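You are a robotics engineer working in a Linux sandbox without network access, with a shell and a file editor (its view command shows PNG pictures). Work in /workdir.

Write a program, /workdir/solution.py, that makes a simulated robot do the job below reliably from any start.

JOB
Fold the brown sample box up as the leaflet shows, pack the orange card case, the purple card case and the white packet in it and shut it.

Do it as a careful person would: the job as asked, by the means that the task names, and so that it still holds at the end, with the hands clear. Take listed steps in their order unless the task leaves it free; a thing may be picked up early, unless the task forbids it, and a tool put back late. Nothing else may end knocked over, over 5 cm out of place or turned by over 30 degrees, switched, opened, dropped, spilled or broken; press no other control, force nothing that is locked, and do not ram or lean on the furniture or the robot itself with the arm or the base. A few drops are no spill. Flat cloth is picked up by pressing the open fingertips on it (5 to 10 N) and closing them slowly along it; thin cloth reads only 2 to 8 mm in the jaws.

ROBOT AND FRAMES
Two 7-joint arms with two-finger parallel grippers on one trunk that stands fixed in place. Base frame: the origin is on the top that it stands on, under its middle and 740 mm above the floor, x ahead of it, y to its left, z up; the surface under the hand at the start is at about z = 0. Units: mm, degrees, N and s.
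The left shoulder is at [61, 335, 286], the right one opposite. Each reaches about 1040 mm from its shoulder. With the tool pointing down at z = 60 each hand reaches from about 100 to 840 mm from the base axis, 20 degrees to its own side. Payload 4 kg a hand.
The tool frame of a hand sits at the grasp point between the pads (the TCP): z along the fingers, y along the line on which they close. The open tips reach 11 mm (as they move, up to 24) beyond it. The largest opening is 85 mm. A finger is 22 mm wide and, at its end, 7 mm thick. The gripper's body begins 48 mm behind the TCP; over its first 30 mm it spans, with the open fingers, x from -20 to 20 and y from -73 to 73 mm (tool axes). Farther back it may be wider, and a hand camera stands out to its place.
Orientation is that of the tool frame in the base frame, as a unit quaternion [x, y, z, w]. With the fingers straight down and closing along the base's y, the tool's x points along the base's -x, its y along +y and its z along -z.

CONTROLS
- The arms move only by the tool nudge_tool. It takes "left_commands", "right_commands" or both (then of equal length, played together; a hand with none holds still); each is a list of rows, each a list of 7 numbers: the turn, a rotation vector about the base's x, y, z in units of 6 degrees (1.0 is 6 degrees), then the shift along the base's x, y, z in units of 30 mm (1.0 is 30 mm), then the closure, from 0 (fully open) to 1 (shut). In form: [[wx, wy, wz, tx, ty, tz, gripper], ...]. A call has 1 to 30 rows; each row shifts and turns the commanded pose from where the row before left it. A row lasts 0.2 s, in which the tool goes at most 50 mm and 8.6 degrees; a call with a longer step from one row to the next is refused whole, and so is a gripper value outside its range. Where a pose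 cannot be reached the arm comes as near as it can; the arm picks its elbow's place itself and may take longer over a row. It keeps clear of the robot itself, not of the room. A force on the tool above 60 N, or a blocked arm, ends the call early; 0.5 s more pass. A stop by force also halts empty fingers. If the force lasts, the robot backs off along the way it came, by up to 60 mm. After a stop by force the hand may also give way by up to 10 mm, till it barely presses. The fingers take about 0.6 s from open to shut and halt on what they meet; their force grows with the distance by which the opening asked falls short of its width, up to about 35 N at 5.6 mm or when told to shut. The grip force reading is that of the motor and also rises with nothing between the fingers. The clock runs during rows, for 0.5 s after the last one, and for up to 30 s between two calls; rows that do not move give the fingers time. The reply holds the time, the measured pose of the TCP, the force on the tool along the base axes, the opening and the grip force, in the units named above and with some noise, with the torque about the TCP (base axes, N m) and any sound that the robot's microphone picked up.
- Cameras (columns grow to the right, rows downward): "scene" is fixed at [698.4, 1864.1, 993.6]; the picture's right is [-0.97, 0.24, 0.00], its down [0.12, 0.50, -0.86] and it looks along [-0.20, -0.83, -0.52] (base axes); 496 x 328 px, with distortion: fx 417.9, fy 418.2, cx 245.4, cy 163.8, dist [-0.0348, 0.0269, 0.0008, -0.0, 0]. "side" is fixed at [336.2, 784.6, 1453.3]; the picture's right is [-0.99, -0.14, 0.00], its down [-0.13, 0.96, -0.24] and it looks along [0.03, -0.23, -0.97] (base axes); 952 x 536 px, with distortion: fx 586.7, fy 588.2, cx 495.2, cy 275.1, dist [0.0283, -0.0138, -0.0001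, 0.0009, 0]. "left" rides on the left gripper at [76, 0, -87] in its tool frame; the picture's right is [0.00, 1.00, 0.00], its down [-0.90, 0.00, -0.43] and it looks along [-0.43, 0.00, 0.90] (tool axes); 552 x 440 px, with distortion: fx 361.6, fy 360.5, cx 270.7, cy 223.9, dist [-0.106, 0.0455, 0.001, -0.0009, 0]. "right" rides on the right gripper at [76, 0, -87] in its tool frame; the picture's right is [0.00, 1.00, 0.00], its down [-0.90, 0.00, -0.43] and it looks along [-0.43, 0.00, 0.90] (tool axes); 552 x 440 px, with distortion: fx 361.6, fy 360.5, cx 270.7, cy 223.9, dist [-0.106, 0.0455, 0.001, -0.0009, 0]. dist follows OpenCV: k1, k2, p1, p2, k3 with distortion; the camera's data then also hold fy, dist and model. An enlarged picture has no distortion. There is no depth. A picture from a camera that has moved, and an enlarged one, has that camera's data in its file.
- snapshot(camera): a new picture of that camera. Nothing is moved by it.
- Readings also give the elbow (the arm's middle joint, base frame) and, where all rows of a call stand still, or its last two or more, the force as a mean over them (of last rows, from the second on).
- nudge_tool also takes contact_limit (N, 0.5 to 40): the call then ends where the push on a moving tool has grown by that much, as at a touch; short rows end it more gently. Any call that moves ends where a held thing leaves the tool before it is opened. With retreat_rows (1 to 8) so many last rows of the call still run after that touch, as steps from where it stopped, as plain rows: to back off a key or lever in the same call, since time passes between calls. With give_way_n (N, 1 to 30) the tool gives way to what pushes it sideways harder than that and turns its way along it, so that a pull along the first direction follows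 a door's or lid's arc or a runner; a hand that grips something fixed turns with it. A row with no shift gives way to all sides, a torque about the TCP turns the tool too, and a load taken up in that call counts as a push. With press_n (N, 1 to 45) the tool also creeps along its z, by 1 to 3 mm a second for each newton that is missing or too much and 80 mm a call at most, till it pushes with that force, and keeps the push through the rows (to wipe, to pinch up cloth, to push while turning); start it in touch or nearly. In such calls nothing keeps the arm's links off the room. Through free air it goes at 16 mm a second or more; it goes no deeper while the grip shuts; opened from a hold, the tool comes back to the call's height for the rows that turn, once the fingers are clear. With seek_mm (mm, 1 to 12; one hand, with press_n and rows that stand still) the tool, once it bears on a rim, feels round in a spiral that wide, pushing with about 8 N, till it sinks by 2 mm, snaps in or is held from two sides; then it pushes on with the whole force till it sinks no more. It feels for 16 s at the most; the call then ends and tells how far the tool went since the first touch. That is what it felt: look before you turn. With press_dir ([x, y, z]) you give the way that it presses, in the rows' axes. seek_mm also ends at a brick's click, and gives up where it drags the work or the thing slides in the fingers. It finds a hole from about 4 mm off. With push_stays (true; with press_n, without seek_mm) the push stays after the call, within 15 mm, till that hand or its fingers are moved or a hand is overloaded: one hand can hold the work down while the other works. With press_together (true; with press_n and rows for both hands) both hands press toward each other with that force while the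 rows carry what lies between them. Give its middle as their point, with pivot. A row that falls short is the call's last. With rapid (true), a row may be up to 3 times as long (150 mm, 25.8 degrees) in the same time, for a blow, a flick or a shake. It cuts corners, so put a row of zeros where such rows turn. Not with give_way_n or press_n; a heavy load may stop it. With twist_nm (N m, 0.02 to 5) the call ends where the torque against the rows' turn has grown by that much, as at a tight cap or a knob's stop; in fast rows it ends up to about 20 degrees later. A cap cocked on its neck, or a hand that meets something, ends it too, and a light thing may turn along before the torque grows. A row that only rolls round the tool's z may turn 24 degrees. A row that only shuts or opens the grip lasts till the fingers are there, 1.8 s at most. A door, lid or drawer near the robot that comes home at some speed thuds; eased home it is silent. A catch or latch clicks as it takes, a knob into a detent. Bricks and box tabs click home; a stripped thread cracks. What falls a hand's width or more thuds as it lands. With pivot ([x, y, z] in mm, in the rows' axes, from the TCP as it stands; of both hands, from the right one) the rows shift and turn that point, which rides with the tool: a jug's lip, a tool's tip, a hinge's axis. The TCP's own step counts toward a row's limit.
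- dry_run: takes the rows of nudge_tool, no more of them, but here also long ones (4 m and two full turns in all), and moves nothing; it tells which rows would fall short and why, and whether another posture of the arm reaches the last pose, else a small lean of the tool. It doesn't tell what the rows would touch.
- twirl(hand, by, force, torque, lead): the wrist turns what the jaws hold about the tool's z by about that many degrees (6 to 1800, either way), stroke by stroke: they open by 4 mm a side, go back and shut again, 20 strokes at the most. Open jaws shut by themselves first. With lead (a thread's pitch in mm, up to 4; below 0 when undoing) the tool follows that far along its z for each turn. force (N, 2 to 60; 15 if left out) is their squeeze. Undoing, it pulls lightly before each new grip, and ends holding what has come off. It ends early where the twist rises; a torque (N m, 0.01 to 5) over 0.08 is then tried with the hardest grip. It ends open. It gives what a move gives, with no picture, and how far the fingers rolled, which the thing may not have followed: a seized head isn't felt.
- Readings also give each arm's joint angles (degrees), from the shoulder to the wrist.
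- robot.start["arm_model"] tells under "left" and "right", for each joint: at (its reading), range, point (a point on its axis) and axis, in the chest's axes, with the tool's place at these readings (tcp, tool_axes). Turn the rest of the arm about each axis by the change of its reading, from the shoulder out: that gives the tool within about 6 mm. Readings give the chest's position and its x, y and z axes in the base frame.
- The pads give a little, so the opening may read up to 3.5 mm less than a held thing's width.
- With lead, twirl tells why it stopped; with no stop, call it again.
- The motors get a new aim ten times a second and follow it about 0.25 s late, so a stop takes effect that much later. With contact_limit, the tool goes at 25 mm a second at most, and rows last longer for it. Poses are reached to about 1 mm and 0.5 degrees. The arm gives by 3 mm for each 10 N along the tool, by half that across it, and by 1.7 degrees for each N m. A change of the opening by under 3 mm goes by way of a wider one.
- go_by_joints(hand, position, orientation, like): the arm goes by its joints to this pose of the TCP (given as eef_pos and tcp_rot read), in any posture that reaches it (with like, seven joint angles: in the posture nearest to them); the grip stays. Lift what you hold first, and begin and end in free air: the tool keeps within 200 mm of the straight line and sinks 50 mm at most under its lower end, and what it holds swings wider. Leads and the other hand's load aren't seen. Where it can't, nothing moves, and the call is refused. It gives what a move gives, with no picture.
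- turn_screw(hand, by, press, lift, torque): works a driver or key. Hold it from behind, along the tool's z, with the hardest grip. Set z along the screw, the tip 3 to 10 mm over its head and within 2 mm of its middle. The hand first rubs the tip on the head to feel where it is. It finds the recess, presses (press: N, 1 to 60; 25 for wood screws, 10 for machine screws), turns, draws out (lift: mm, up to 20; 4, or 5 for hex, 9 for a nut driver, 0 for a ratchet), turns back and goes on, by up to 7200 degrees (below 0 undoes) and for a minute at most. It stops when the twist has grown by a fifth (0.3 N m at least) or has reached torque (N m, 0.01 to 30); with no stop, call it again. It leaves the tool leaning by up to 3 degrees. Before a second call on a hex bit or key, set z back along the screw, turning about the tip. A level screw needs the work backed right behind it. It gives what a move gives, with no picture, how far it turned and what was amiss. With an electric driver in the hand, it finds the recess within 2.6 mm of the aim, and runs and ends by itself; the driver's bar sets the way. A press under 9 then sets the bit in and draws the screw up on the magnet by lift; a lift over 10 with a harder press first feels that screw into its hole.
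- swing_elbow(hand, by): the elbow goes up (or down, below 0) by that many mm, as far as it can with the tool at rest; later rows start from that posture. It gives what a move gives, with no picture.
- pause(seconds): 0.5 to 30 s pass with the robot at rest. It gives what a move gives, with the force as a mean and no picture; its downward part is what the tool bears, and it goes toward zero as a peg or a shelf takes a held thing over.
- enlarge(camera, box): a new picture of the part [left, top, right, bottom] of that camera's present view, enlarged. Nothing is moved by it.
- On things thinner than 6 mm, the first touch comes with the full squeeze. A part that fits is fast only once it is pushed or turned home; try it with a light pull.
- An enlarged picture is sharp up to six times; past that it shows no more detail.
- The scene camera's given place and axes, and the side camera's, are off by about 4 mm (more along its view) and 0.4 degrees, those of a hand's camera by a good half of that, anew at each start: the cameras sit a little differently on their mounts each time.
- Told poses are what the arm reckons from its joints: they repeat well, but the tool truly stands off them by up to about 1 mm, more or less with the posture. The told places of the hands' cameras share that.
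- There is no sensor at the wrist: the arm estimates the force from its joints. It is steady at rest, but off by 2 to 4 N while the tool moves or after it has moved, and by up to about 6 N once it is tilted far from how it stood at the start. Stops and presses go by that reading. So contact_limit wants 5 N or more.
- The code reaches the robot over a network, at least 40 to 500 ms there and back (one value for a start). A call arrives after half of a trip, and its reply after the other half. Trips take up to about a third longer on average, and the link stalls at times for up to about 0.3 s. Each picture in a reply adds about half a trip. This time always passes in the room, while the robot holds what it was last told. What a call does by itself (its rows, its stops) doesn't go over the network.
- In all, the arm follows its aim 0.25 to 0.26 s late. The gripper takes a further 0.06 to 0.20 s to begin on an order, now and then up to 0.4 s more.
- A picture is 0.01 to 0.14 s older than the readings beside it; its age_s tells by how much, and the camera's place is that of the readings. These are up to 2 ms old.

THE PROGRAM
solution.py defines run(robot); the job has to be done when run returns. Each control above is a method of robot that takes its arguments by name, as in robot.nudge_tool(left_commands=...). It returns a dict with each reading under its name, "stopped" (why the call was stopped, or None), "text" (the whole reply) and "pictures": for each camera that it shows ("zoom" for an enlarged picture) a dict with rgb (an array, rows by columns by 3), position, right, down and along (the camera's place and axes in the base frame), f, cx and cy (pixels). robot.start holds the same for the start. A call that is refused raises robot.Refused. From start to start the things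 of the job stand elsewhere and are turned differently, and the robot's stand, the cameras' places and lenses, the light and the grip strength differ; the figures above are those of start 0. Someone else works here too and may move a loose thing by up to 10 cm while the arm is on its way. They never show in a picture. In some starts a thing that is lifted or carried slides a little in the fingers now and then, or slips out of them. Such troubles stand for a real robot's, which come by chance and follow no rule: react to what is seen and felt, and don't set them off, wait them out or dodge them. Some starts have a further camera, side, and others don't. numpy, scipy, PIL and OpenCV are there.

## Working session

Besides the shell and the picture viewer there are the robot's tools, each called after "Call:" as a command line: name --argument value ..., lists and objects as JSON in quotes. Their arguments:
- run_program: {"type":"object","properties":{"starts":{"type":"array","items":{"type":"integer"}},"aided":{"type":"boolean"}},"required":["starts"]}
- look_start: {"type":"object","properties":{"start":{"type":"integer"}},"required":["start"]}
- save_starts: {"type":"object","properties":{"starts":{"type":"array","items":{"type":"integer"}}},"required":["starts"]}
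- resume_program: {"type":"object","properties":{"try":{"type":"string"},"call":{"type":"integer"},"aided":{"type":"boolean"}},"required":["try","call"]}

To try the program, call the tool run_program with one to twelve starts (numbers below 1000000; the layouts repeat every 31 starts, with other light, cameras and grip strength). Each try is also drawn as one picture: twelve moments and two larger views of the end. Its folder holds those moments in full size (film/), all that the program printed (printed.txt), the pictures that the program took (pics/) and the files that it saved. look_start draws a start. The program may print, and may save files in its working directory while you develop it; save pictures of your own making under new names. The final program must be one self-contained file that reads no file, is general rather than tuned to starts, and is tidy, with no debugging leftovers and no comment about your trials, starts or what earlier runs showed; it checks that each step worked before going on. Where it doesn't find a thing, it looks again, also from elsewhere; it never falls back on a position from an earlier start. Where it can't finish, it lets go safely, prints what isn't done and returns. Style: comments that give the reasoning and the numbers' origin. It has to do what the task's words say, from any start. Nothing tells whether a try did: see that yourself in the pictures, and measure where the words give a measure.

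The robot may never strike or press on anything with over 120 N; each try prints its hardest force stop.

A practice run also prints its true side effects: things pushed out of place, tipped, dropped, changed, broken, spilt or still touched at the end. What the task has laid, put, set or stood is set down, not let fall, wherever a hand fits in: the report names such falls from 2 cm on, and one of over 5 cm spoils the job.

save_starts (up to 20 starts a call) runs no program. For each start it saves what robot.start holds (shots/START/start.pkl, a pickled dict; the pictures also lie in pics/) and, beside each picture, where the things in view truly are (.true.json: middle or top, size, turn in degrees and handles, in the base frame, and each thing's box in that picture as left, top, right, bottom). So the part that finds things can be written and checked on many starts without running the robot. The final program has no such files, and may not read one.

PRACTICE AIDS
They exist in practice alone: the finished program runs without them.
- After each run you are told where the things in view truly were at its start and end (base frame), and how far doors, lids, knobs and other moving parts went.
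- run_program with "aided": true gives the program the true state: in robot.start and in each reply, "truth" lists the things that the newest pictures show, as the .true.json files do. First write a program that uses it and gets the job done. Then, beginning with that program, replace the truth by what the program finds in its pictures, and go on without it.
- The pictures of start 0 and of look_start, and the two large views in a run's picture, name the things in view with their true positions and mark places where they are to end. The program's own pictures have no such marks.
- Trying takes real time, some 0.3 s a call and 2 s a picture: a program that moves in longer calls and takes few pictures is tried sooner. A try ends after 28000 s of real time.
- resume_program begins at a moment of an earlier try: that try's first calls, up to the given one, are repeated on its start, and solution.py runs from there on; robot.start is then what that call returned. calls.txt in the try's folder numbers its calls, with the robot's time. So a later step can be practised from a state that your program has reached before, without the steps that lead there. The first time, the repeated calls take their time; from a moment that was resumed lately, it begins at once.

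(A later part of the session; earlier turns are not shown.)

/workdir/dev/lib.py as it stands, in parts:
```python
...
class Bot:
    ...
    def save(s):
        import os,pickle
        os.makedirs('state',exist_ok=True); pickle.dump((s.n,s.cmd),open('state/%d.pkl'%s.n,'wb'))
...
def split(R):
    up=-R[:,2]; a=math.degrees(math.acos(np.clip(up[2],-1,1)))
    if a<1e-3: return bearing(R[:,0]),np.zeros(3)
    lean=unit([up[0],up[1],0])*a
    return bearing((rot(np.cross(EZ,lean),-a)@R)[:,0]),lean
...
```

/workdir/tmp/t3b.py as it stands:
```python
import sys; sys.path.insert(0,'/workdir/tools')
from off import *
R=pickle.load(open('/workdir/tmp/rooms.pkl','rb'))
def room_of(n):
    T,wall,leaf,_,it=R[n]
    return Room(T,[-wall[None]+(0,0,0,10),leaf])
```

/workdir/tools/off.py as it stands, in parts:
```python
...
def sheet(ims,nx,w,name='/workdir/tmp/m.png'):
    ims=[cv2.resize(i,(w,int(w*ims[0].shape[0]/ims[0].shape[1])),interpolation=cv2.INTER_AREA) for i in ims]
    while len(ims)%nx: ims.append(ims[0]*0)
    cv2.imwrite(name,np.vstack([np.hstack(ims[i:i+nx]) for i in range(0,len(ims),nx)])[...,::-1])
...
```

View /workdir/tmp/sheet.png

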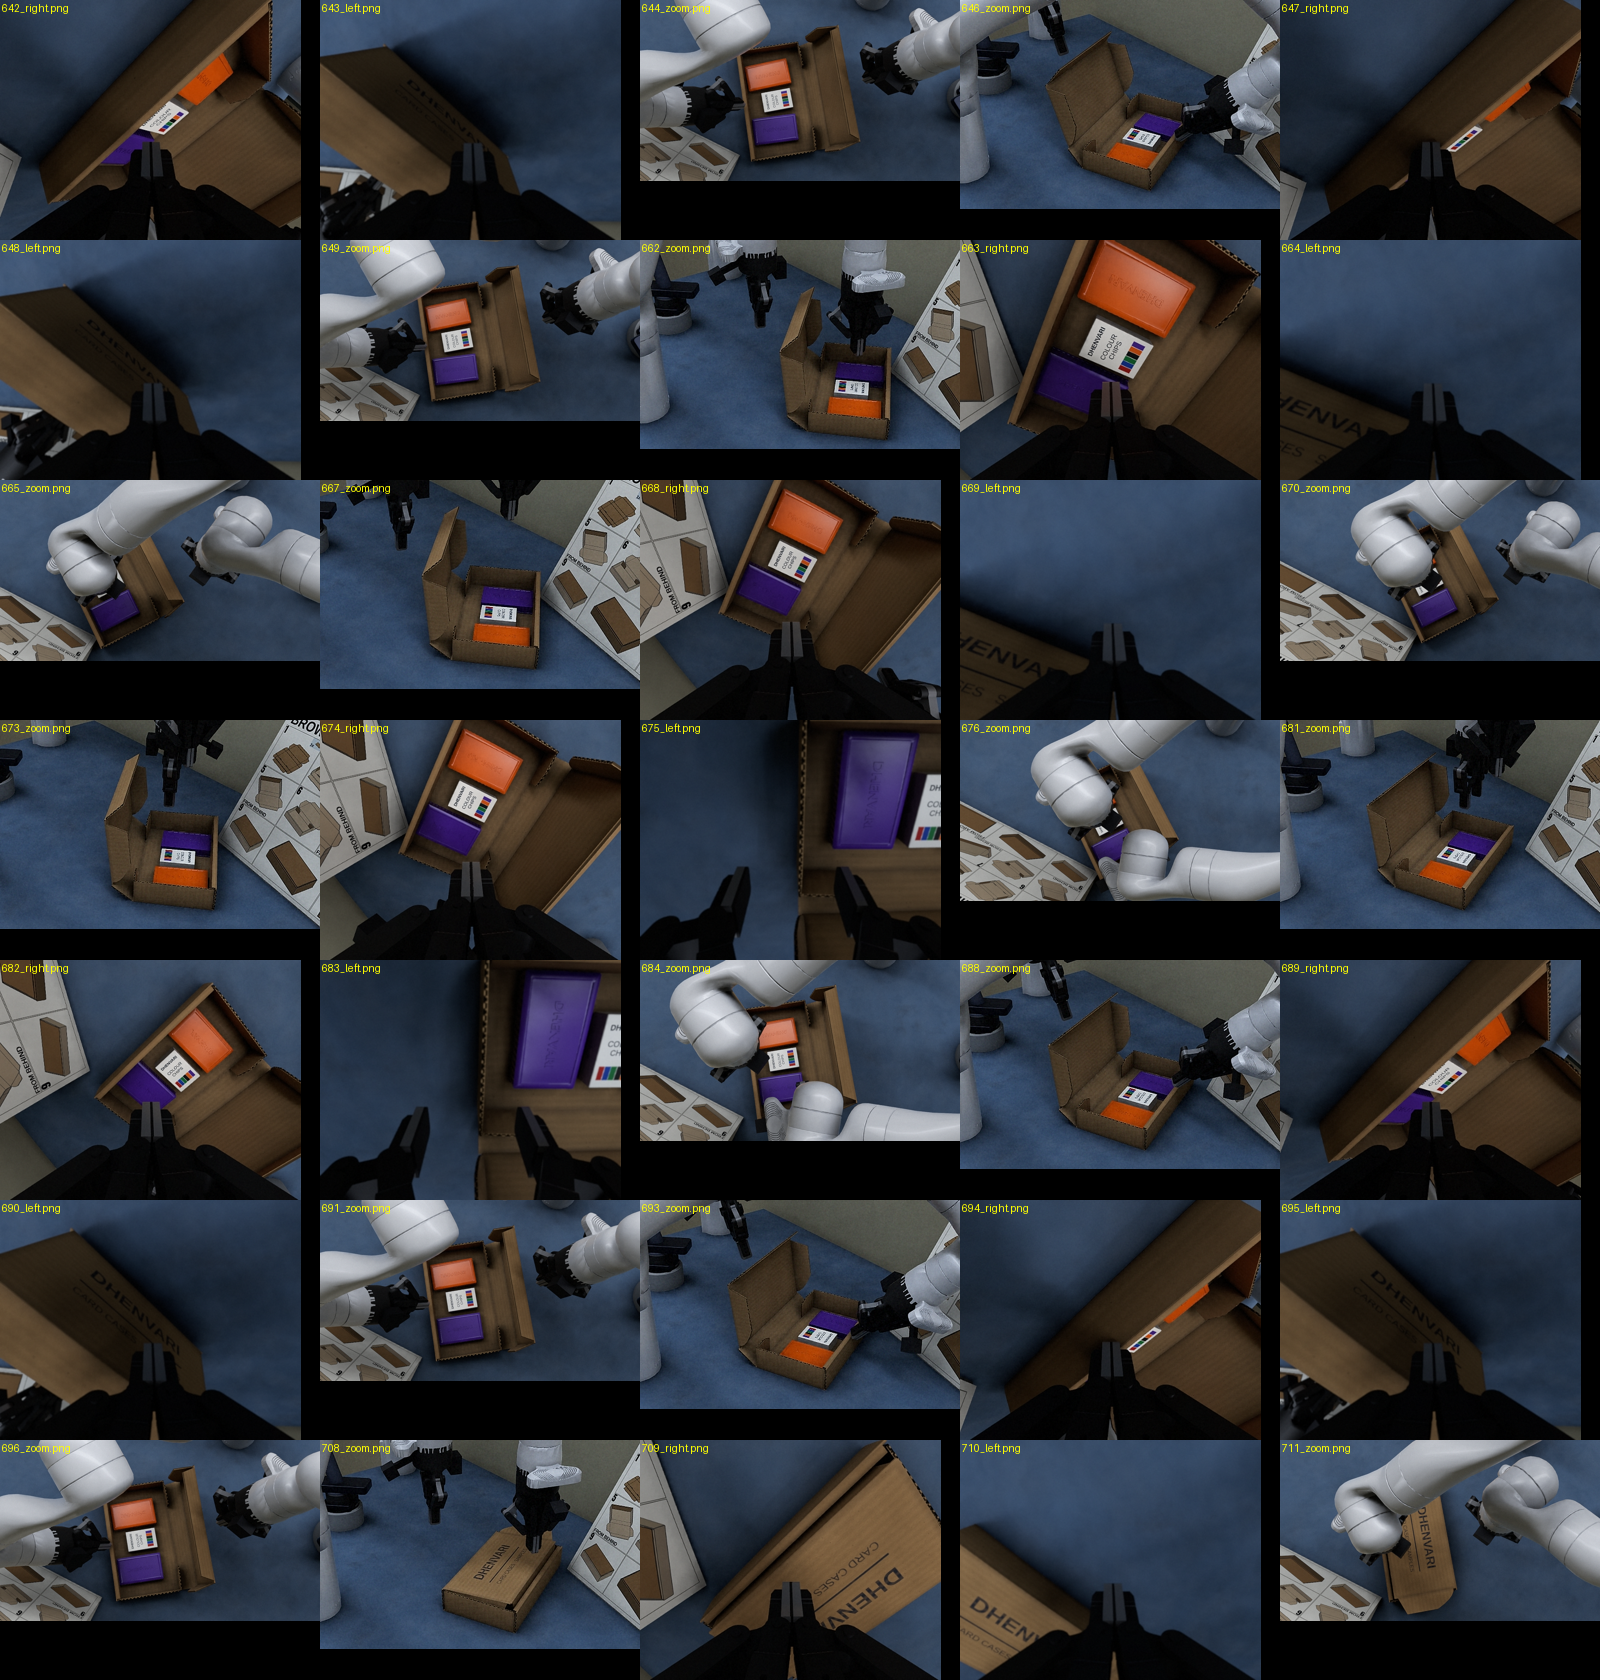

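```bash
cd /workdir && sed -n 1100,1236p solution.py; sed -n 1620,1757p solution.py
```

```text
        return thing.stepped(step[:count]), np.sqrt(np.diag(known)[:count]), cameras


# ---------------------------------------------------------------- keeping track of the things

CREASES = list(PANELS)
ANY_YAW = np.arange(0, 360, 4)
FEW_POINTS = 12                  # of an item's rim; fewer tell nothing
Fit = collections.namedtuple("Fit", "thing spread cameras support")


def better(*fits):
    return max(filter(None, fits), key=lambda fit: fit.support.merit)


class Eyes:
    """Takes pictures and finds the box, its folds and the items in them."""

    def __init__(self, hands):
        self.hands = hands
        self.whole = hands.robot.start["pictures"]
        self.tables = {camera: table_colour(picture) for camera, picture in self.whole.items()}
        self.cameras = Cameras(self.whole)
        self.unsure = np.zeros(len(CREASES))        # how far each fold may be off, in degrees

    def view(self, camera, picture):
        view = View(camera, picture, self.tables[camera])
        self.cameras.correct([view])
        view.hide_balls(np.vstack([MAST_BALLS, BASE_BALLS] + [self.hands.shape(hand)[GRIPPER * (hand == camera):] for hand in HANDS]))
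        if camera in HANDS:
            view.hide_fingers(self.hands.measured(camera))
        return view

    def take(self, points=None):
        """A view from each camera. Those that stand fixed are enlarged round the points, if there are any."""
        self.cameras = self.cameras.spread_out()
        views = []
        for camera, whole in self.whole.items():
            if camera in HANDS or points is None:
                picture = self.hands.call("snapshot", camera=camera)["pictures"][camera]
            else:
                frame = View(camera, whole, self.tables[camera])
                pixels, margin = frame.pixels(points), 50 * frame.focus[0] / np.linalg.norm(frame.position - points.mean(axis=0))
                box = [*np.clip(pixels.min(axis=0) - margin, 0, frame.size - 40), *np.clip(pixels.max(axis=0) + margin, 40, frame.size)]
                picture = self.hands.call("enlarge", camera=camera, box=[int(value) for value in box])["pictures"]["zoom"]
            views.append(self.view(camera, picture))
        return views

    def fit(self, thing, spread, views):
        thing, spread, cameras = self.cameras.fit(thing, np.array(spread, float), views)
        return Fit(thing, spread, cameras, Support(thing, views))

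    def sweep(self, box, crease, views, fresh):
        """The box with one crease at the angle that the edges of all that hangs on it speak for most. The other
        panels' edges are spoken for. A crease that is not freshly folded moves only to where it is plainly seen."""
        number, now = CREASES.index(crease), box.folds[crease]
        views = [Edges(box, view, ~HANGS_ON[:, number]).used_up() for view in views]
        slack = np.zeros(3 + len(CREASES))
        slack[3 + number] = 3.0
        angles = np.array([now, *range(-54 if "ear" in crease else 0, 157 if "side" in crease else 115, 6)])
        merits = np.array([Support(box.folded({crease: angle}), views, HANGS_ON[:, number], slack).merit for angle in angles])
        merits -= np.minimum(np.abs(angles - now) / 10, 2)
        return box.folded({crease: angles[merits.argmax()]}) if fresh or merits.max() > 1 else box

    def find_box(self, views, guesses, folded, items, room=None):
        """The box as the views show it, or None. The first of the `guesses` is the likeliest; the creases
        named in `folded` may be at any angle, and the others only creep. With `room`, it may lie anywhere."""
        views = [view.without(item.corners(3) for item in items) for view in views]
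        box, loose = guesses[0], np.isin(CREASES, list(folded))
        creep = [0.4 if abs(angle) < 2 else 3.0 if crease in ("floor", "back wall", "lid") else 1.5 for crease, angle in box.folds.items()]
        folding = np.where(loose, 7.0, np.minimum(np.hypot(self.unsure, creep), 7.0))
        if box.rolled() and "inner wall" not in folded:
            box, folding = box.folded(SQUARED), np.where(np.isin(CREASES, list(SQUARED)), 0.7, folding)

        # First its place, by the panels that have not moved; someone may have pushed it by 100 mm.
        best = None if room else self.fit(box, [5, 5, 2, *folding], views)
        steady = ~HANGS_ON[:, loose].any(axis=1)
        if room or best.support.matched[steady].sum() < 0.65 * best.support.asked[steady].sum() + 3:
            self.cameras.correct(views)
            places = search(box, views, room, ANY_YAW, 10) if room else search(box, views, None, box.yaw + np.arange(-45, 46, 3), 6)
            best = better(best, *(self.fit(place, [15, 15, 3, *folding], views) for place in places))

        # Then the folds: the fresh ones, and those that the pictures deny, since a finger may
        # have brushed them. The other guesses are tried if the first one is not borne out.
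        for number, guess in enumerate(guesses):
            denied = (best.support.asked > 5) & (best.support.matched < 0.5 * best.support.asked)
            if number == 1 and not denied.any() and all(abs(best.thing.folds[crease] - box.folds[crease]) < 20 for crease in folded):
                break
            best.cameras.correct(views)
            guess = guess.at(*best.thing.origin[:2], best.thing.yaw) if number else best.thing
            swept = loose | denied & (folding > 1)
            for crease in itertools.compress(CREASES, swept):
                guess = self.sweep(guess, crease, views, crease in folded)
            if guess.folds != best.thing.folds:
                rival = self.fit(guess, [3, 3, 1, *np.where(swept, 7.0, folding)], views)
                best = rival if rival.support.merit > best.support.merit + 4 * bool(number) else best

        if best.support.asked.sum() < 25 or best.support.share < 0.6 or np.hypot(*best.spread[:2]) + 150 * math.radians(best.spread[2]) > 12:
            return None
        self.cameras, self.unsure = best.cameras, best.spread[3:]
        return best.thing

    def find_item(self, views, item, box, room=None):
        """An item as the views show it: as it was if they do not show its place, and None if it is not to be found."""
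        def unblocked(view):
            """The panels whose plane lies between the camera and the item may hide it."""
            (axes, origins), middle = box.placings, item.origin + item.size[2] / 2 * Z
            in_front = dot(view.position - origins, axes[:, :, 2]) * dot(middle - origins, axes[:, :, 2]) < 0
            return view.without(map(box.outline, itertools.compress(PANELS, in_front)))

        self.cameras.correct(views)
        here = None if room else self.fit(item, [4, 4, 4], list(map(unblocked, views)))
        if here and here.support.asked.sum() < FEW_POINTS:
            return item
        if here and here.support.share > 0.6:
            return here.thing
        there = better(*(self.fit(place, [6, 6, 8], views) for place in search(item, views, room, np.arange(0, 180, 12), 8 if room else 5)))
        if there.support.matched.sum() > FEW_POINTS and there.support.share > 0.7:
            return there.thing
        return item if here and here.support.share > 0.4 else None

    def check_item(self, views, item):
        """A carried item as it is seen, or as it should be if the views do not tell."""
        fit = self.fit(item, [5, 5, 3], views)
        return fit.thing if fit.support.asked.sum() > FEW_POINTS and fit.support.share > 0.6 else item


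def overhang(box, views):
    """How many points of the box's outline have more card a few mm beyond them."""
    count = 0
    for view in views:
        edges = Edges(box, view)
        beyond = view.pixels(edges.points + (4 + edges.grain)[:, None] * edges.across)
        count += (edges.weight * ~edges.fluted) @ view.sample(view.shows[BOX] & (view.hidden == 0), beyond)
    return count



def back_wall_stroke(folds):
    """Lifting the long lid would bend the wrong crease. So the back wall is pinned instead and the
    tray tipped up by a side: that breaks the wall's crease and leaves the lid's end off the table."""
    def tipped(pose, angle):
        hinge = np.array([0, HALF_Y, CARD / 2])
        return Pose.of_tip(hinge + turn(-angle * X) @ (pose.tip - hinge), turn(-angle * X) @ pose.axes)

    ways = []
    for s, camera, lean in itertools.product((-1, 1), (90, -90), (-30, -15)):
        grip = Pose.of_tip(np.array([s * HALF_X, -5, 20.0]), downward(camera, lean * Y))
        wide = grip.opened(30)
        arc = [tipped(grip, angle) for angle in np.arange(0, 55, 6)]
        ways.append(linked([(wide.lifted_to(HOVER), 0), (wide, 20)]) + [grip] * 4 + arc + arc[::-1] + [wide] * 3
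                    + between(wide, wide.lifted_to(HOVER), 25))
    return Stroke("back wall", folds, ways, [(x, 102, CARD) for x in (-45, 0, 45)], -30 * Z, [{}],
                  {"back wall": 9, "lid": 3}, {"back wall": 5})


def wing_stroke(side, folds):
    """Pressed nearly flat on the lid, a wing comes to rest upright, as it must to pass inside the side."""
    s, name = SIDES[side], side + " lid wing"
    ways = flap_ways(np.array([s * LID_X, 197, 0]), s * X, FLAP, 200, 13, folds[name], 177, 5)
    holds = [(s * x, y, CARD) for x in (-55, -20, 15) for y in (170, 195, 220)]
    return Stroke(name, folds, ways, holds, braced(32, s * X), [{name: 90}], {name: 89}, {name: 85})


def flap_stroke(folds):
    """The box has no catch: the flap's spring against the inner wall is what keeps the lid down.
    So it is bent no further than tucking it in takes, and comes to rest near 50 degrees."""
    ways = flap_ways(np.array([0, FLAP_CREASE, 0]), Y, FLAP, 330, 17, folds["lid flap"], 106, 8.25)
    holds = [(x, y, CARD) for x in (-15, 0, 15) for y in (132, 150)]
    return Stroke("lid flap", folds, ways, holds, braced(36, Y), [{"lid flap": 90}], {"lid flap": 51}, {"lid flap": 38})


def behind_lid(wall, lid, radius, axes):
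    """The fingers pushing the lid on: with their flank on its end, or on the flap if that is met
    first, while it leans back over them; then with their rim on its outer face."""
    box = Box(0, 0, 0, {"back wall": wall, "lid": lid})
    upright = bearing(-axes[1:, 2])
    end, spot = box.on_panel("lid", [(0, FLAP_CREASE + 1), (0, LID_CREASE + radius)], 0)
    flap = max(0.0, FLAP * sin(upright - 68 - (wall + lid) / 2)) * Y
    point = end + flap + min(LID - radius, end[2] - 8) * axes[:, 2] if wall + lid < upright else spot
    return facing_pose(point, -Y, axes, 300 / max(radius, 25) * box.placing("lid")[0][:, 2])


def lowered(folds):
    """The lid's angle at which the flap is taken in hand; it is lower already on a second try."""
    return np.clip(folds["lid"] + 16, 63, 70)


def raising_legs(folds, camera, lean):
    """One hand's part in shutting the box: it raises the back wall, brings the lid over, and then
    pins it beside its crease: lightly while the flap is bent against the lid's spring, then hard
    enough to take that spring away. Till the wall stands, the fingers go slowly and keep to the lid's end.
    Else the wall lags behind, and the lid bends over and jams its wings on the ears. So would a lid that is
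    still bent from an earlier try; that one is pushed beside its crease, as soon as the hand fits in there."""
    wall, lid, low, axes = folds["back wall"], folds["lid"], lowered(folds), downward(camera, lean * Y)
    far, near, bent = LID - 15, 70, np.clip(lid + 12, 14, low)
    inmost = far if lid < 20 else 10

    def raising(angle):
        bend = np.interp(angle, (wall, 90), (lid, bent))
        return behind_lid(angle, bend, np.interp(angle + bend + lean, (100, 125), (far, inmost)), axes)

    touch = raising(wall).pushing(NO_PUSH)
    beside = touch.shifted(28 * Y)          # beyond the flap, which overhangs the lid's end
    rising = linked([(beside.lifted_to(max(HOVER, beside.tip[2]) + 25), 0), (beside, 25), (touch, 8)])
    rising += [raising(angle) for angle in np.arange(90, wall, -1.6)[::-1]]
    rising += [behind_lid(90, angle, min(inmost, np.interp(angle, (38, 57), (far, 85))), axes) for angle in np.arange(57, bent, -1.6)[::-1]]
    rising += between(rising[-1], behind_lid(90, max(57, bent), near, axes), 8)
    over = behind_lid(90, low, near, axes)
    pin = facing_pose(Box(0, 0, 0, {"back wall": 90, "lid": low}).on_panel("lid", (0, LID_CREASE + 10), 0), -Y, downward(camera))
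    pinning = linked([(over, 0), (over.shifted(8 * Z + 5 * Y), 5), (pin.shifted(14 * Z + 3 * Y), 14), (pin.shifted(3 * Z), 5), (pin.pushing(-8 * Z), 4)])
    leaving = linked([(pin, 0), (pin.shifted(6 * Z), 4), (pin.shifted(50 * Z + 70 * Y), 25)])
    return [rising, between(rising[-1], over, 4), pinning, between(pinning[-1], pin.pushing(-24 * Z), 4), leaving]


def tucking_legs(folds, camera, lean):
    """The other hand's part: it pins the front wall's outer edge, leaning out from under the flap, and
    stays till the lid is so low that the box cannot shoot away. Then it tucks the flap in and presses the lid flush."""
    def on_flap(lid, flap, force):
        """Pushed on its face, a flap that is little bent slips away and the lid goes down instead.
        So the fingers' end first pushes on its edge, nearly in line with the lid."""
        box = Box(0, 0, 0, {"back wall": 90, "lid": lid, "lid flap": flap})
        slope = lid + flap - 90
        leaning = np.interp(slope, (48, 76), (lean, 15))
        axes, push = downward(camera, -leaning * Y), -force * box.placing("lid")[0][:, 1]
        edge, face = box.on_panel("lid flap", [(0, FLAP_CREASE + FLAP), (0, FLAP_CREASE + FLAP - TIP_X)], 0)
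        return Pose.of_tip(edge, axes, push=push) if slope < leaning else facing_pose(face, Y, axes, push)

    tuck = 105                              # the flap's edge clears the inner wall from 97 degrees on, and it lags by 8
    hold = Pose.of_tip(np.array([0, -HALF_Y - 1, WALL + CARD]), downward(camera, -lean * Y))
    low, rest = lowered(folds), min(folds["lid flap"], 75)
    waiting = on_flap(low - 6, rest, 0).shifted(16 * Z - 20 * Y)
    off = linked([(hold, 0), (hold.shifted(4 * Z), 5), (hold.shifted(6 * Z - 55 * Y), 15), (waiting, 25)])
    touching = linked([(waiting, 0), (on_flap(low, rest, 0).shifted(8 * Z - 8 * Y), 12), (on_flap(low + 0.5, rest + 4, 2), 4)])
    bending = [on_flap(np.interp(flap, (60, tuck), (low, max(low, 66))), flap, 5) for flap in np.arange(tuck, rest + 6, -7)[::-1]]
    tucks = [on_flap(lid, flap, 5) for lid, flap in ((70, tuck), (72, tuck), (74, tuck), (77, tuck - 2))]
    free = tucks[-1].shifted(-13 * Y)
    lid = pressing_pose(np.array([0, -47, WALL + CARD + 0.5]), free.axes)
    tucking = linked([(bending[-1], 0), *((pose, 4) for pose in tucks), (free, 3), (free.shifted(45 * Z), 15),
                      (lid.shifted(47 * Z), 15), (lid.shifted(32 * Z), 10), (lid.shifted(15 * Z), 4)])
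    flush, top = (pressing_pose(np.array([0, y, WALL + CARD + 0.5]), downward(camera)) for y in (-47, -68))
    pressing = linked([(tucking[-1], 0), (flush, 3), (flush, 1), (flush.shifted(9 * Z), 5), (top.shifted(9 * Z), 12), (top.shifted(2 * Z), 5)])
    pressing += linked([(pressing[-1], 0), (top.pushing(-24 * Z), 4), (top.shifted(3 * Z), 6), (top.shifted(50 * Z), 20)])
    return [[hold], off, touching, bending, tucking, pressing]


# Neither hand turns its knuckles toward the flap, which would catch in them.
CLOSING_CAMERAS = (45, 90, 135, -45, -90, -135)


def closing_duet(folds):
    return Duet("lid", folds, [raising_legs(folds, camera, lean) for lean in (18, 4) for camera in CLOSING_CAMERAS],
                [tucking_legs(folds, camera, 42) for camera in CLOSING_CAMERAS], (0, 7, -27), {"back wall": 90, "lid": 57}, SHUT)


def reopening_way(camera):
    """The leaning fingers rise close before the front wall. A flap that has come down outside
    it rides up on their flank, till the wings are free of the sides and the lid springs open."""
    axes = downward(camera, -42 * Y)
    edges = [Box(0, 0, 0, {"back wall": 90, "lid": lid, "lid flap": 47}).on_panel("lid flap", (0, FLAP_CREASE + FLAP)) for lid in range(86, 40, -3)]
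    arc = [facing_pose(edge + 9 * axes[:, 2], Y + Z, axes) for edge in edges]
    beside = arc[0].shifted(-28 * Y)
    return linked([(beside.lifted_to(HOVER), 0), (beside, 20), (arc[0], 7)]) + arc + between(arc[-1], arc[-1].shifted(-50 * Y), 20)


# The leaflet's steps up to the packing.
STEPS = ([functools.partial(side_stroke, side) for side in SIDES]
         + [functools.partial(ear_stroke, side, "front") for side in SIDES] + [front_wall_stroke, roll_stroke]
         + [functools.partial(ear_stroke, side, "back") for side in SIDES] + [back_wall_stroke]
         + [functools.partial(wing_stroke, side) for side in SIDES] + [flap_stroke])
SHUT = {"back wall": 87, "lid": 93, "lid flap": 85}
# How else the shutting may end: the flap outside the front wall or on top of it, or the lid sprung open.
AJAR = [dict(zip(SHUT, angles)) for angles in ((86, 84, 25), (84, 73, 30), (88, 79, 88), (18, 33, 54), (50, 50, 40))]
```

```bash
cd /workdir && cat > tmp/sheet2.py <<'E'
import sys,glob,os
from PIL import Image, ImageDraw
d=sys.argv[1]; a,b=int(sys.argv[2]),int(sys.argv[3]); kinds=sys.argv[4].split(',') if len(sys.argv)>4 else None
fs=[f for f in sorted(glob.glob(d+'/pics/*.png')) if a<=int(os.path.basename(f).split('_')[0])<=b and (not kinds or any(k in os.path.basename(f) for k in kinds))]
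W,H=400,270
cols=4; rows=(len(fs)+cols-1)//cols
S=Image.new('RGB',(W*cols,H*rows))
for i,f in enumerate(fs):
    im=Image.open(f).convert('RGB'); im.thumbnail((W,H))
    ImageDraw.Draw(im).text((2,2),os.path.basename(f),fill=(255,255,0))
    S.paste(im,(W*(i%cols),H*(i//cols)))
S.save('tmp/sheet.png')
E
timeout 60 python3 tmp/sheet2.py runs/102_start317 555 640 zoom; cat dev/t5.py; cat b.sh; sed -n 1,200p dev/f1.py
```

```text
LIMIT=1500
def main(robot):
    j=begin(robot); H=j.hands; Job.settle=lambda j,u:None
    u=roll_stroke(j.box.folds); plan=u.share(j.box,j.room,j.held); loc=plan.legs[0]; way=[p.placed(j.box) for p in loc]
    k=min(i for i,p in enumerate(loc) if p.tip[2]<5.1 and p.tip[1]<-41); w=plan.worker
    H.follow(w,way[:k]); n=2
    for i in range(k,k+26,n):
        r=H.follow(w,way[i:i+n]); p=loc[i+n-1]; T=truth(j,'side')
        show(j,f"{i+n} aim {r1(p.tip)} p{r1(p.push)} {r} "+' '.join('%.1f'%T.get('brown sample box '+x,{}).get('now',-1) for x in('front wall','wall top','inner wall')))
    H.follow(w,way[k+26:]); show(j,'done','side'); print('clicks',H.clicks)
#!/bin/bash
# build solution.py from src/, dev/dev.py and one experiment: b.sh exp.py [runprefix call]...
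cd /workdir
echo 'def run(robot): pass' > solution.py
python3 - "$@" <<'P'
import sys,glob
st={}
import os
for r,c in zip(sys.argv[2::2],sys.argv[3::2]):
    d=glob.glob(f'runs/{r}*')[0]; n=min(k for k in (int(f[:-4]) for f in os.listdir(d+'/state')) if k>=int(c)); st[(r,int(c))]=open(d+f'/state/{n}.pkl','rb').read()
    if n!=int(c): print('state',n,'for',c)
src=''.join(open(f).read() for f in sorted(glob.glob('src/*.py')))
open('solution.py','w').write(f'RESUME={st!r}\n'+src+open('dev/dev.py').read()+open(sys.argv[1]).read())
P
python3 -m py_compile solution.py
LIMIT=5400
def main(robot):
    try: real_run(robot)
    finally: print('cpu',time.process_time())
```

View /workdir/tmp/sheet.png

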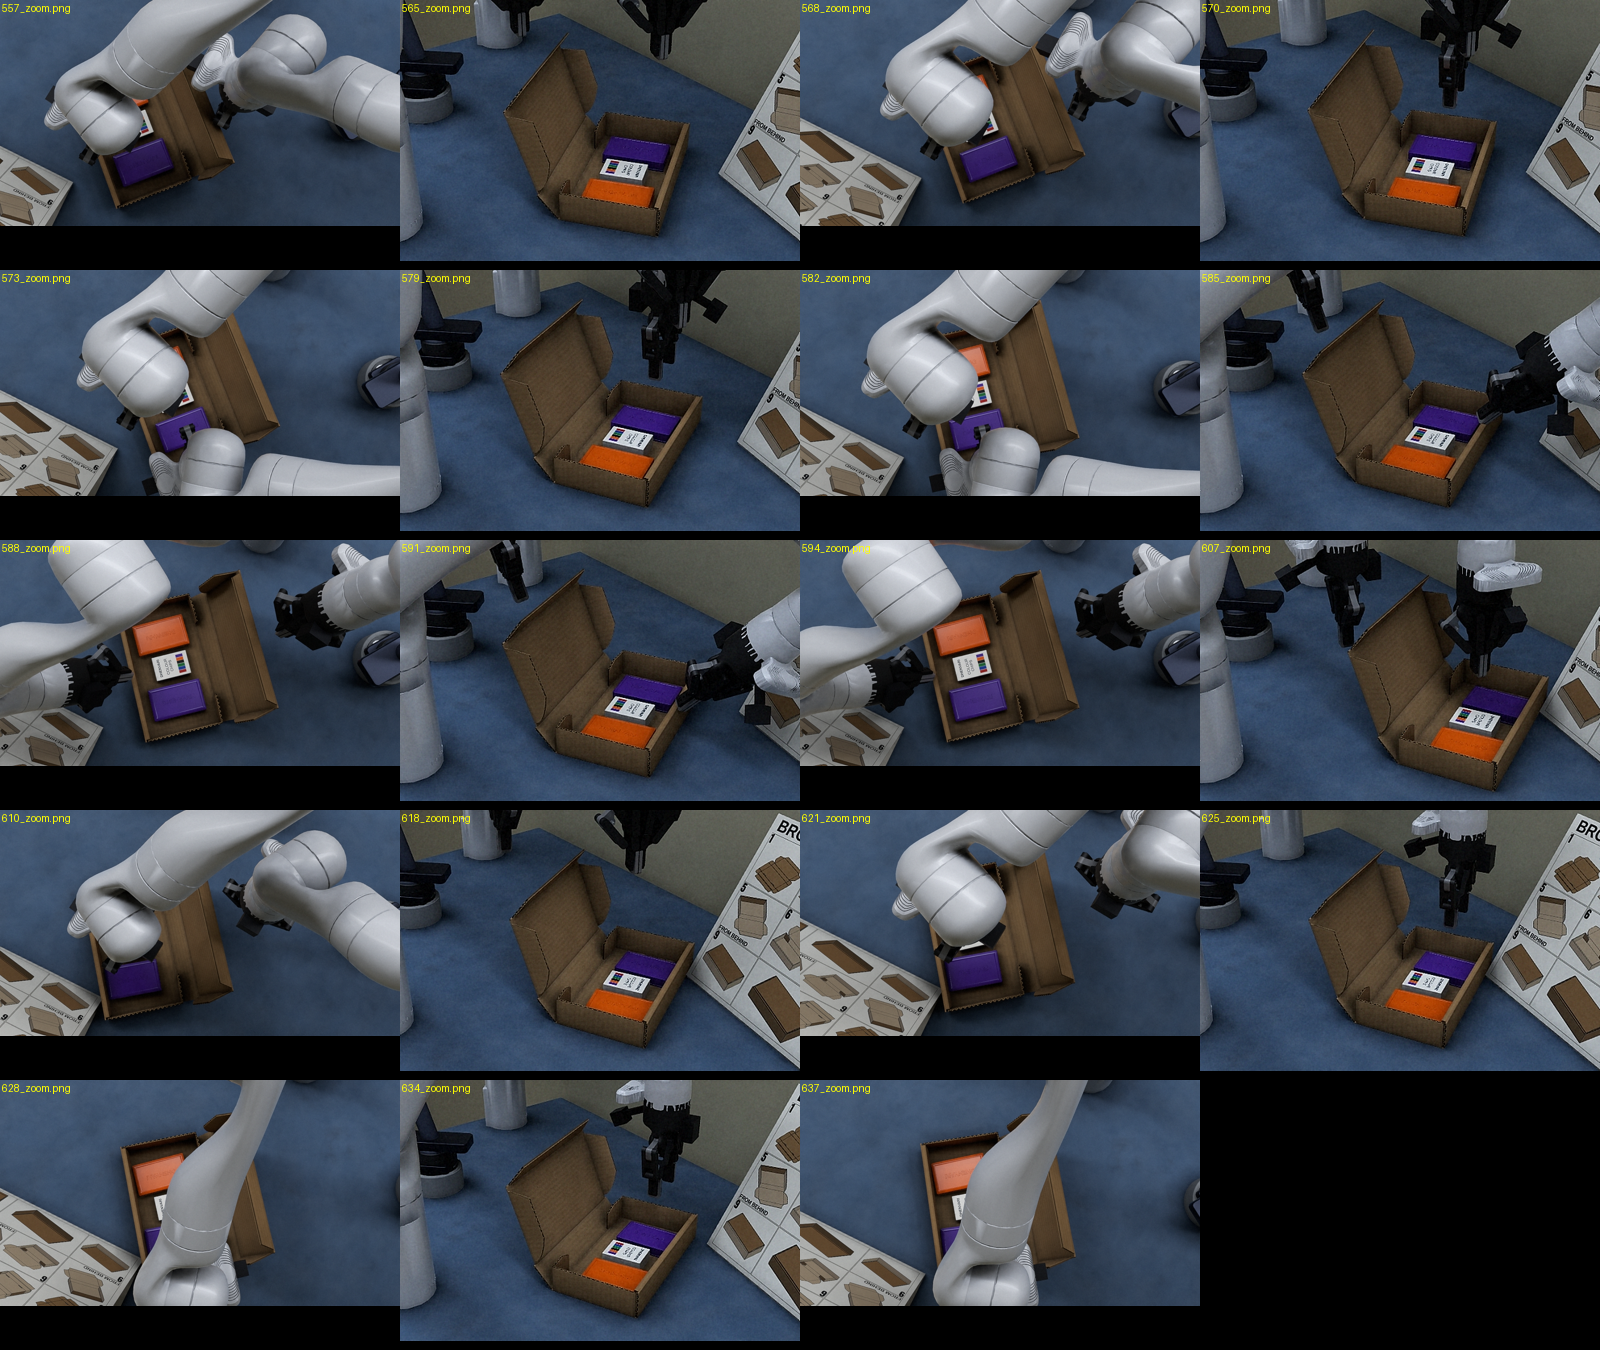

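```bash
cd /workdir && timeout 60 python3 tmp/sheet2.py runs/102_start317 415 556 zoom; cat dev/dev.py; cat tools/rp.py | head -60; ls runs/102_start317/pics | wc -l
```

```text
# ---- development only
import builtins, os, pickle, time
def print(*a):
    with open('log.txt','a') as f: builtins.print(*a,file=f)
SH={'left side':'LS','right side':'RS','left front ear':'LFE','right front ear':'RFE','left back ear':'LBE','right back ear':'RBE','front wall':'FW','wall top':'WT','inner wall':'IW','back wall':'BW','lid':'LID','left lid wing':'LW','right lid wing':'RW','lid flap':'FL'}
LAST={}; NCALL=[0]; JOB=[None]; PICT={}
_call=Hands.call
def call(self,name,**k):
    if name not in('snapshot','enlarge'): save_state()
    NCALL[0]+=1
    r=_call(self,name,**k)
    if name in('snapshot','enlarge'): PICT['truth']=r.get('truth',[])
    for l in r['text'].splitlines():
        if name!='swing_elbow' and any(w in l for w in('sound','heard','click','thud','short','stopped','leant','out of reach')): print('   TEXT',NCALL[0],l[:200])
    return r
Hands.call=call
def plain(o):
    if isinstance(o,(Pose,Frame,Room)) or type(o).__name__ in('Item','Share'): return {'__c':type(o).__name__,**{k:plain(v) for k,v in o.__dict__.items()}}
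    if isinstance(o,dict): return {k:plain(v) for k,v in o.items()}
    if isinstance(o,(list,tuple)): return type(o)(plain(v) for v in o)
    return o
def save_state():
    j=JOB[0]
    if j is None: return
    os.makedirs('state',exist_ok=True)
    d={k:plain(v) for k,v in j.__dict__.items() if k not in('hands','eyes','itinerary')}
    pickle.dump((NCALL[0],plain(j.hands.aim),{**d,"__eyes":eyes_state(j.eyes),"__lead":j.hands.lead,"__clicks":j.hands.clicks}),open('state/%d.pkl'%NCALL[0],'wb'))
_init=Job.__init__
def init(j,robot):
    _init(j,robot); JOB[0]=j
    pickle.dump({k:v for k,v in robot.start.items()},open('start.pkl','wb'))
Job.__init__=init
def begin(robot):
    if RESUME and len(robot.start.get('pictures') or {})<3:
        robot.start['pictures']={}
        for c in('scene','right','left','side'):
            try: robot.start['pictures'][c]=robot.snapshot(camera=c)['pictures'][c]
            except robot.Refused: pass
    j=Job(robot)
    if RESUME:
        def back(o):
            if isinstance(o,dict) and '__c' in o:
                x=object.__new__(globals()[o['__c']]); x.__dict__.update({k:back(v) for k,v in o.items() if k!='__c'}); return x
            if isinstance(o,dict): return {k:back(v) for k,v in o.items()}
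            if isinstance(o,(list,tuple)): return type(o)(back(v) for v in o)
            return o
        key=min(RESUME,key=lambda k:sum(np.linalg.norm(pickle.loads(RESUME[k])[1][h]['tcp']-j.hands.aim[h].tcp) for h in HANDS)); j.key=key; print('resume',key)
        NCALL[0],aim,d=pickle.loads(RESUME[key]); d.pop('key',0); j.hands.aim=back(aim); j.hands.lead=d.pop("__lead",j.hands.lead); j.hands.clicks=d.pop("__clicks",0)
        e=d.pop('__eyes',None)
        if e: j.eyes.cameras=Cameras(e['names'],e['errors'],e['doubt']); j.eyes.unsure=e['unsure']; j.eyes.tables=e['tables']
        j.__dict__.update(back(d))
    return j
def truth(j,cam=None):
    r=j.hands.call('snapshot',camera=cam) if cam else j.hands.reply
    return {t['name']:t for t in r.get('truth',[])}
def true_box(j,cam=None,old=None,T=None):
    T=T or truth(j,cam); b=T.get('brown sample box')
    if not b: return old
    folds=dict(old.folds) if old else {}
    folds.update({k:T['brown sample box '+k]['now'] for k in SH if 'brown sample box '+k in T})
    B=Box(*b['centre'][:2],b['yaw'],folds); A=[[0,0]];P=[b['centre'][:2]]
    PIV={'left side':(-121.5,0),'right side':(121.5,0),'front wall':(0,-71.5),'back wall':(0,71.5)}
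    for k,q in PIV.items():
        if 'brown sample box '+k in T: A.append(q); P.append(T['brown sample box '+k]['pivot'][:2])
    if len(A)>2 and b['tilt']<3:
        A=np.array(A,float);P=np.array(P,float);a=A-A.mean(0);p=P-P.mean(0)
        yaw=math.degrees(math.atan2((a[:,0]*p[:,1]-a[:,1]*p[:,0]).sum(),(a*p).sum()))
        yaw=b['yaw']+np.clip(wrap(yaw-b['yaw']),-.5,.5)
        B=Box(*(P.mean(0)-turn(yaw*Z)[:2,:2]@A.mean(0)),yaw,folds)
    B.tilt=b['tilt']
    if b['tilt']>=3 and 'brown sample box back wall' in T:
        p=T['brown sample box back wall']['pivot']; B=Box(*(np.array(p[:2])-turn(b['yaw']*Z)[:2,:2]@(0,71.5)),b['yaw'],folds); B.tilt=b['tilt']
    return B
def show(j,tag,cam=None,hands=HANDS):
    B=true_box(j,cam); H=j.hands
    o=f"[{NCALL[0]}] {tag}"+(f" t={H.reply['clock']:.0f}" if cam else '')
    if B:
        o+=(f" box {B.origin[:2].round(1).tolist()} y{B.yaw:.1f}" if cam else f" d{j.box.local(B.origin)[:2].round(1).tolist()} {wrap(B.yaw-j.box.yaw):.1f}")+(f" TILT{B.tilt}" if B.tilt else '')+' '+' '.join(f'{SH[k]}={v:.0f}' for k,v in B.folds.items() if (abs(v)>=1.5 if cam else abs(v-LAST.get(k,0))>=.7))
        LAST.update(B.folds)
    F=j.box
    for h in hands:
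        m=H.measured(h)
        o+=f" | {h[0]} {F.local(m.tip).round(1).tolist()} f{(H.force(h)@F.axes).round().astype(int).tolist()}"+(f" g{m.gap:.1f}" if m.gap>.5 else '')
    print(o); save_state()
def brief(B): return f"box {B.origin[:2].round(1).tolist()} y{B.yaw:.1f} "+' '.join(f'{SH[k]}={v:.0f}' for k,v in B.folds.items() if k in SH and abs(v-LAST.get(k,0))>=2.5)
_view=Eyes.view
def view(self,camera,picture):
    v=_view(self,camera,picture); r=self.hands.reply
    v.record=(camera,{**picture,'rgb':cv2.imencode('.png',np.asarray(picture['rgb'])[...,:3],[cv2.IMWRITE_PNG_COMPRESSION,1])[1]},{k:x for k,x in r.items() if k.startswith(HANDS)})
    v.truth=PICT.get('truth',self.hands.robot.start.get('truth',[]))
    return v
Eyes.view=view
def eyes_state(e): return dict(errors=e.cameras.errors,doubt=e.cameras.doubt,names=e.cameras.names,unsure=e.unsure,tables=e.tables)
def item_error(it,t):
    d=it.local(np.array([*t['centre'][:2],0]))
    return np.hypot(*d[:2]),wrap(2*(t['yaw']-it.yaw))/2
_see=Job.see
def see(j,views,names,outcomes=({},),anywhere=False):
    t0=time.process_time(); H=j.hands
    T={t['name']:t for v in views for t in v.truth}
    D=dict(views=[v.record for v in views],names=list(names),outcomes=outcomes,anywhere=anywhere,truth=T,eyes=copy.deepcopy(eyes_state(j.eyes)),
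           prior=plain(dict(box=j.box,items=j.items,held=j.held,room=j.room,load=j.load)))
    was=dict(j.items); before=j.box
    missing=_see(j,views,names,outcomes,anywhere)
    B=true_box(j,None,j.box,T) if T else None
    D['after']=plain(dict(box=j.box,items=j.items,missing=missing)); D['true']=plain(B) if B is not j.box else None
    os.makedirs('looks',exist_ok=True); pickle.dump(D,open('looks/%04d.pkl'%NCALL[0],'wb'))
    o=f"[{NCALL[0]}] look t={H.reply['clock']:.0f} d{before.local(j.box.origin)[:2].round(1).tolist()} {wrap(j.box.yaw-before.yaw):.1f} "+brief(j.box); LAST.update({k:v for k,v in j.box.folds.items() if abs(v-LAST.get(k,0))>=2.5})
    if anywhere: o+=' ANYWHERE'
    if missing: o+=f' MISSING {missing}'
    if D['true']:
        e=j.box.local(B.origin)[:2]; y=wrap(B.yaw-j.box.yaw)
        if np.hypot(*e)>1.5 or abs(y)>.6: o+=f' ERR{e.round(1).tolist()} {y:.1f}'
        o+=''.join(f' !{SH[k]}{j.box.folds[k]:.0f}/{v:.0f}' for k,v in B.folds.items() if k in SH and k not in("wall top","inner wall") and abs(v-j.box.folds[k])>7)
    for k,it in j.items.items():
        if k in was and moved(was[k],it,0)>4 and not packed(it,j.box): o+=f' {k[:3]}>{r1(it.origin[:2])}'
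        if k in T:
            d,y=item_error(it,T[k])
            if d>2.5 or abs(y)>3: o+=f' !{k[:3]}{d:.0f}/{y:.0f}'
    if j.held: o+=' f'+str(r1(H.force(j.held[0])@j.box.axes))
    print(o+f' cpu {time.process_time()-t0:.0f}')
    return missing
Job.see=see
_check=Eyes.check_item
def check(e,views,item):
    r=_check(e,views,item); T={t['name']:t for v in views for t in v.truth}
    print(f'   carried d{item.local(r.origin)[:2].round(1).tolist()} {wrap(r.yaw-item.yaw):.1f}'+(' UNSEEN' if r is item else '')+(' err %.1f %.1f'%item_error(r,T[item.name])+f" z{T[item.name]['foot_top_z'][0]-item.origin[2]:.1f} tilt{T[item.name]['tilt']}" if item.name in T else ''))
    pickle.dump(plain(item),open('looks/%04d.item'%NCALL[0],'wb'))
    return r
Eyes.check_item=check
def talk(cls,name,fmt,after=None):
    f=getattr(cls,name)
    def g(j,*a,**k):
        t=time.process_time()
        if fmt: print(f'[{NCALL[0]}] '+fmt(j,*a,**k))
        r=f(j,*a,**k)
        if after: print(f'[{NCALL[0]}] '+after(j,r,*a,**k)+f' cpu {time.process_time()-t:.0f}')
        return r
    setattr(cls,name,g)
def r1(v): return np.round(v).astype(int).tolist()
def _plan(r): u,p=r; return f'   plan {u.name} {p.score:.0f} worker {p.worker} cam {bearing(p.legs[0][0].axes[:,0]):.0f} hold {r1(p.hold.tip)} z{np.round(p.hold.axes[:,2],2).tolist()}'
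talk(Job,'prepare',lambda j,u:f'== step {j.step}',lambda j,r,u:_plan(r))
talk(Job,'back_off',lambda j,h:f'   BACK OFF {h} {j.hands.reply["stopped"]} at {r1(j.box.local(j.hands.measured(h).tip))} f{r1(j.hands.force(h)@j.box.axes)}')
talk(Job,'slide',lambda j,s:f'-- slide to {r1(s.target.origin[:2])} y{s.target.yaw:.0f} by {s.hand} at {r1(s.grip.tip)}')
talk(Job,'bring',lambda j,p,*a:f'-- carry {p.item.name} by {p.hand} s{p.score:.0f} from {r1(p.item.origin)} to {r1(p.target.origin)} y{p.target.yaw:.0f} z{np.round(p.grip.axes[:,2],2).tolist()}')
talk(Job,'make_way',lambda j,h,*a:f'   make way {h}' if a else f'   RETIRE {h}')
def trace(j,hand,way,n=2,start=0,end=None,cam='side'):
    H=j.hands; show(j,'ready',cam); way=[p.placed(j.box) for p in way][:end]
    if start: H.follow(hand,way[:start]); show(j,str(start),hands=[hand])
    for i in range(start,len(way),n):
        r=H.follow(hand,way[i:i+n]); p=way[i:i+n][-1]
        show(j,f"{i+n} aim {j.box.local(p.tip).round(1).tolist()} p{r1(p.push@j.box.axes)} lead {np.linalg.norm(H.lead[hand]):.0f} {(r or '')[:60]}",hands=[hand])
        if r: return r
def watchdog(limit):
    import threading,sys,traceback
    me=threading.get_ident()
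    def bark():
        print('WATCHDOG',''.join(traceback.format_stack(sys._current_frames()[me])[-4:])); os._exit(3)
    t=threading.Timer(limit,bark); t.daemon=True; t.start()
real_run=run
def run(robot):
    import traceback
    watchdog(globals().get('LIMIT',900))
    try: main(robot)
    except Exception: print(traceback.format_exc()[-900:])
def fold_now(j,name): return truth(j).get('brown sample box '+name,{}).get('now',float('nan'))
# replay of recorded looks (runs from 083 on)
import sys,os; sys.path.insert(0,'/workdir/tools')
from lk import *
import off, functools
class Rec:
    def __init__(s,run): s.start=pickle.load(open(f'/workdir/runs/{run}/start.pkl','rb'))
@functools.cache
def robot_of(run): return Rec(run)
def replay(run,n,cams=None):
    """job in the state before that see(), its views and the record"""
    D=pickle.load(open(f'/workdir/runs/{run}/looks/{n:04d}.pkl','rb'))
    j=Job(robot_of(run)); j.__dict__.update(back(D['prior'])); e=D['eyes']
    j.box=mkbox(D['prior']['box'])
    j.eyes.cameras=Cameras(e['names'],e['errors'],e['doubt']); j.eyes.unsure=e['unsure']; j.eyes.tables=e['tables']; j.room.__dict__.setdefault('screens',[])
    D['true']=D['true'] and mkbox(D['true'])
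    return j,views_for(j,D,cams),D
def views_for(j,D,cams=None):
    V=[]
    for c,p,r in D['views']:
        if cams and c not in cams: continue
        j.hands.reply={**j.hands.reply,**r}; V.append(j.eyes.view(c,{**p,'rgb':cv2.imdecode(p['rgb'],1)}))
    return V
def numbers(run): return [int(f[-8:-4]) for f in looks(run)]
def fs(B,T=None): return ' '.join(f'{SH[k]}={v:.0f}'+(f'/{T.folds[k]:.0f}' if T and abs(T.folds[k]-v)>6 else '') for k,v in B.folds.items() if abs(v)>2 or T and abs(T.folds[k])>2)
def crop(v,B,im,k=1,m=30):
    px=v.pixels(B.cloud())*k; lo=np.clip(px.min(0)-m,0,v.size*k-40).astype(int); hi=np.clip(px.max(0)+m,40,v.size*k).astype(int)
    return im[lo[1]:max(hi[1],lo[1]+40),lo[0]:max(hi[0],lo[0]+40)]
def tile(ims,nx=2,w=640,h=480,name='/workdir/tmp/m.png'):
    out=[]
    for im in ims:
        s=min(w/im.shape[1],h/im.shape[0]); im=cv2.resize(im,None,fx=s,fy=s,interpolation=cv2.INTER_AREA if s<1 else cv2.INTER_CUBIC); o=np.zeros((h,w,3),np.uint8); o[:im.shape[0],:im.shape[1]]=im[:h,:w]; out.append(o)
    while len(out)%nx: out.append(out[0]*0)
    cv2.imwrite(name,np.vstack([np.hstack(out[i:i+nx]) for i in range(0,len(out),nx)])[...,::-1])
def drawn(v,thing,reach=2.):
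    im=v.rgb.copy(); im[v.hidden>0]=im[v.hidden>0]*.6
    if thing is not None:
        E=Edges(thing,v)
        if len(E.slab):
            f,told=E.measure(np.full(len(E.slab),reach))
            for p,a,t,fl in zip(v.pixels(E.points),f,told,E.fluted):
                cv2.circle(im,tuple(np.round(p*8).astype(int)),12,(128,128,128) if not t else (255,0,0) if np.isnan(a) else (255,255,0) if fl else (0,255,0),-1,cv2.LINE_AA,3)
    return im
if __name__=='__main__':
    run,n=sys.argv[1],int(sys.argv[2]); j,V,D=replay(run,n)
    print(D['names'],D['anywhere'],[{SH[k]:round(v) for k,v in o.items()} for o in D['outcomes']])
    t=time.process_time(); print('missing',j.see(V,D['names'],D['outcomes'],D['anywhere']),time.process_time()-t); print(fs(j.box,D['true']))
    B=j.standing(); S=Support(B,V); print({SH[k]:f'{m:.0f}/{a:.0f}' for k,m,a in zip(PANELS,S.matched,S.asked) if a>1})
    tile([crop(v,B,drawn(v,B)) for v in V])
712
```

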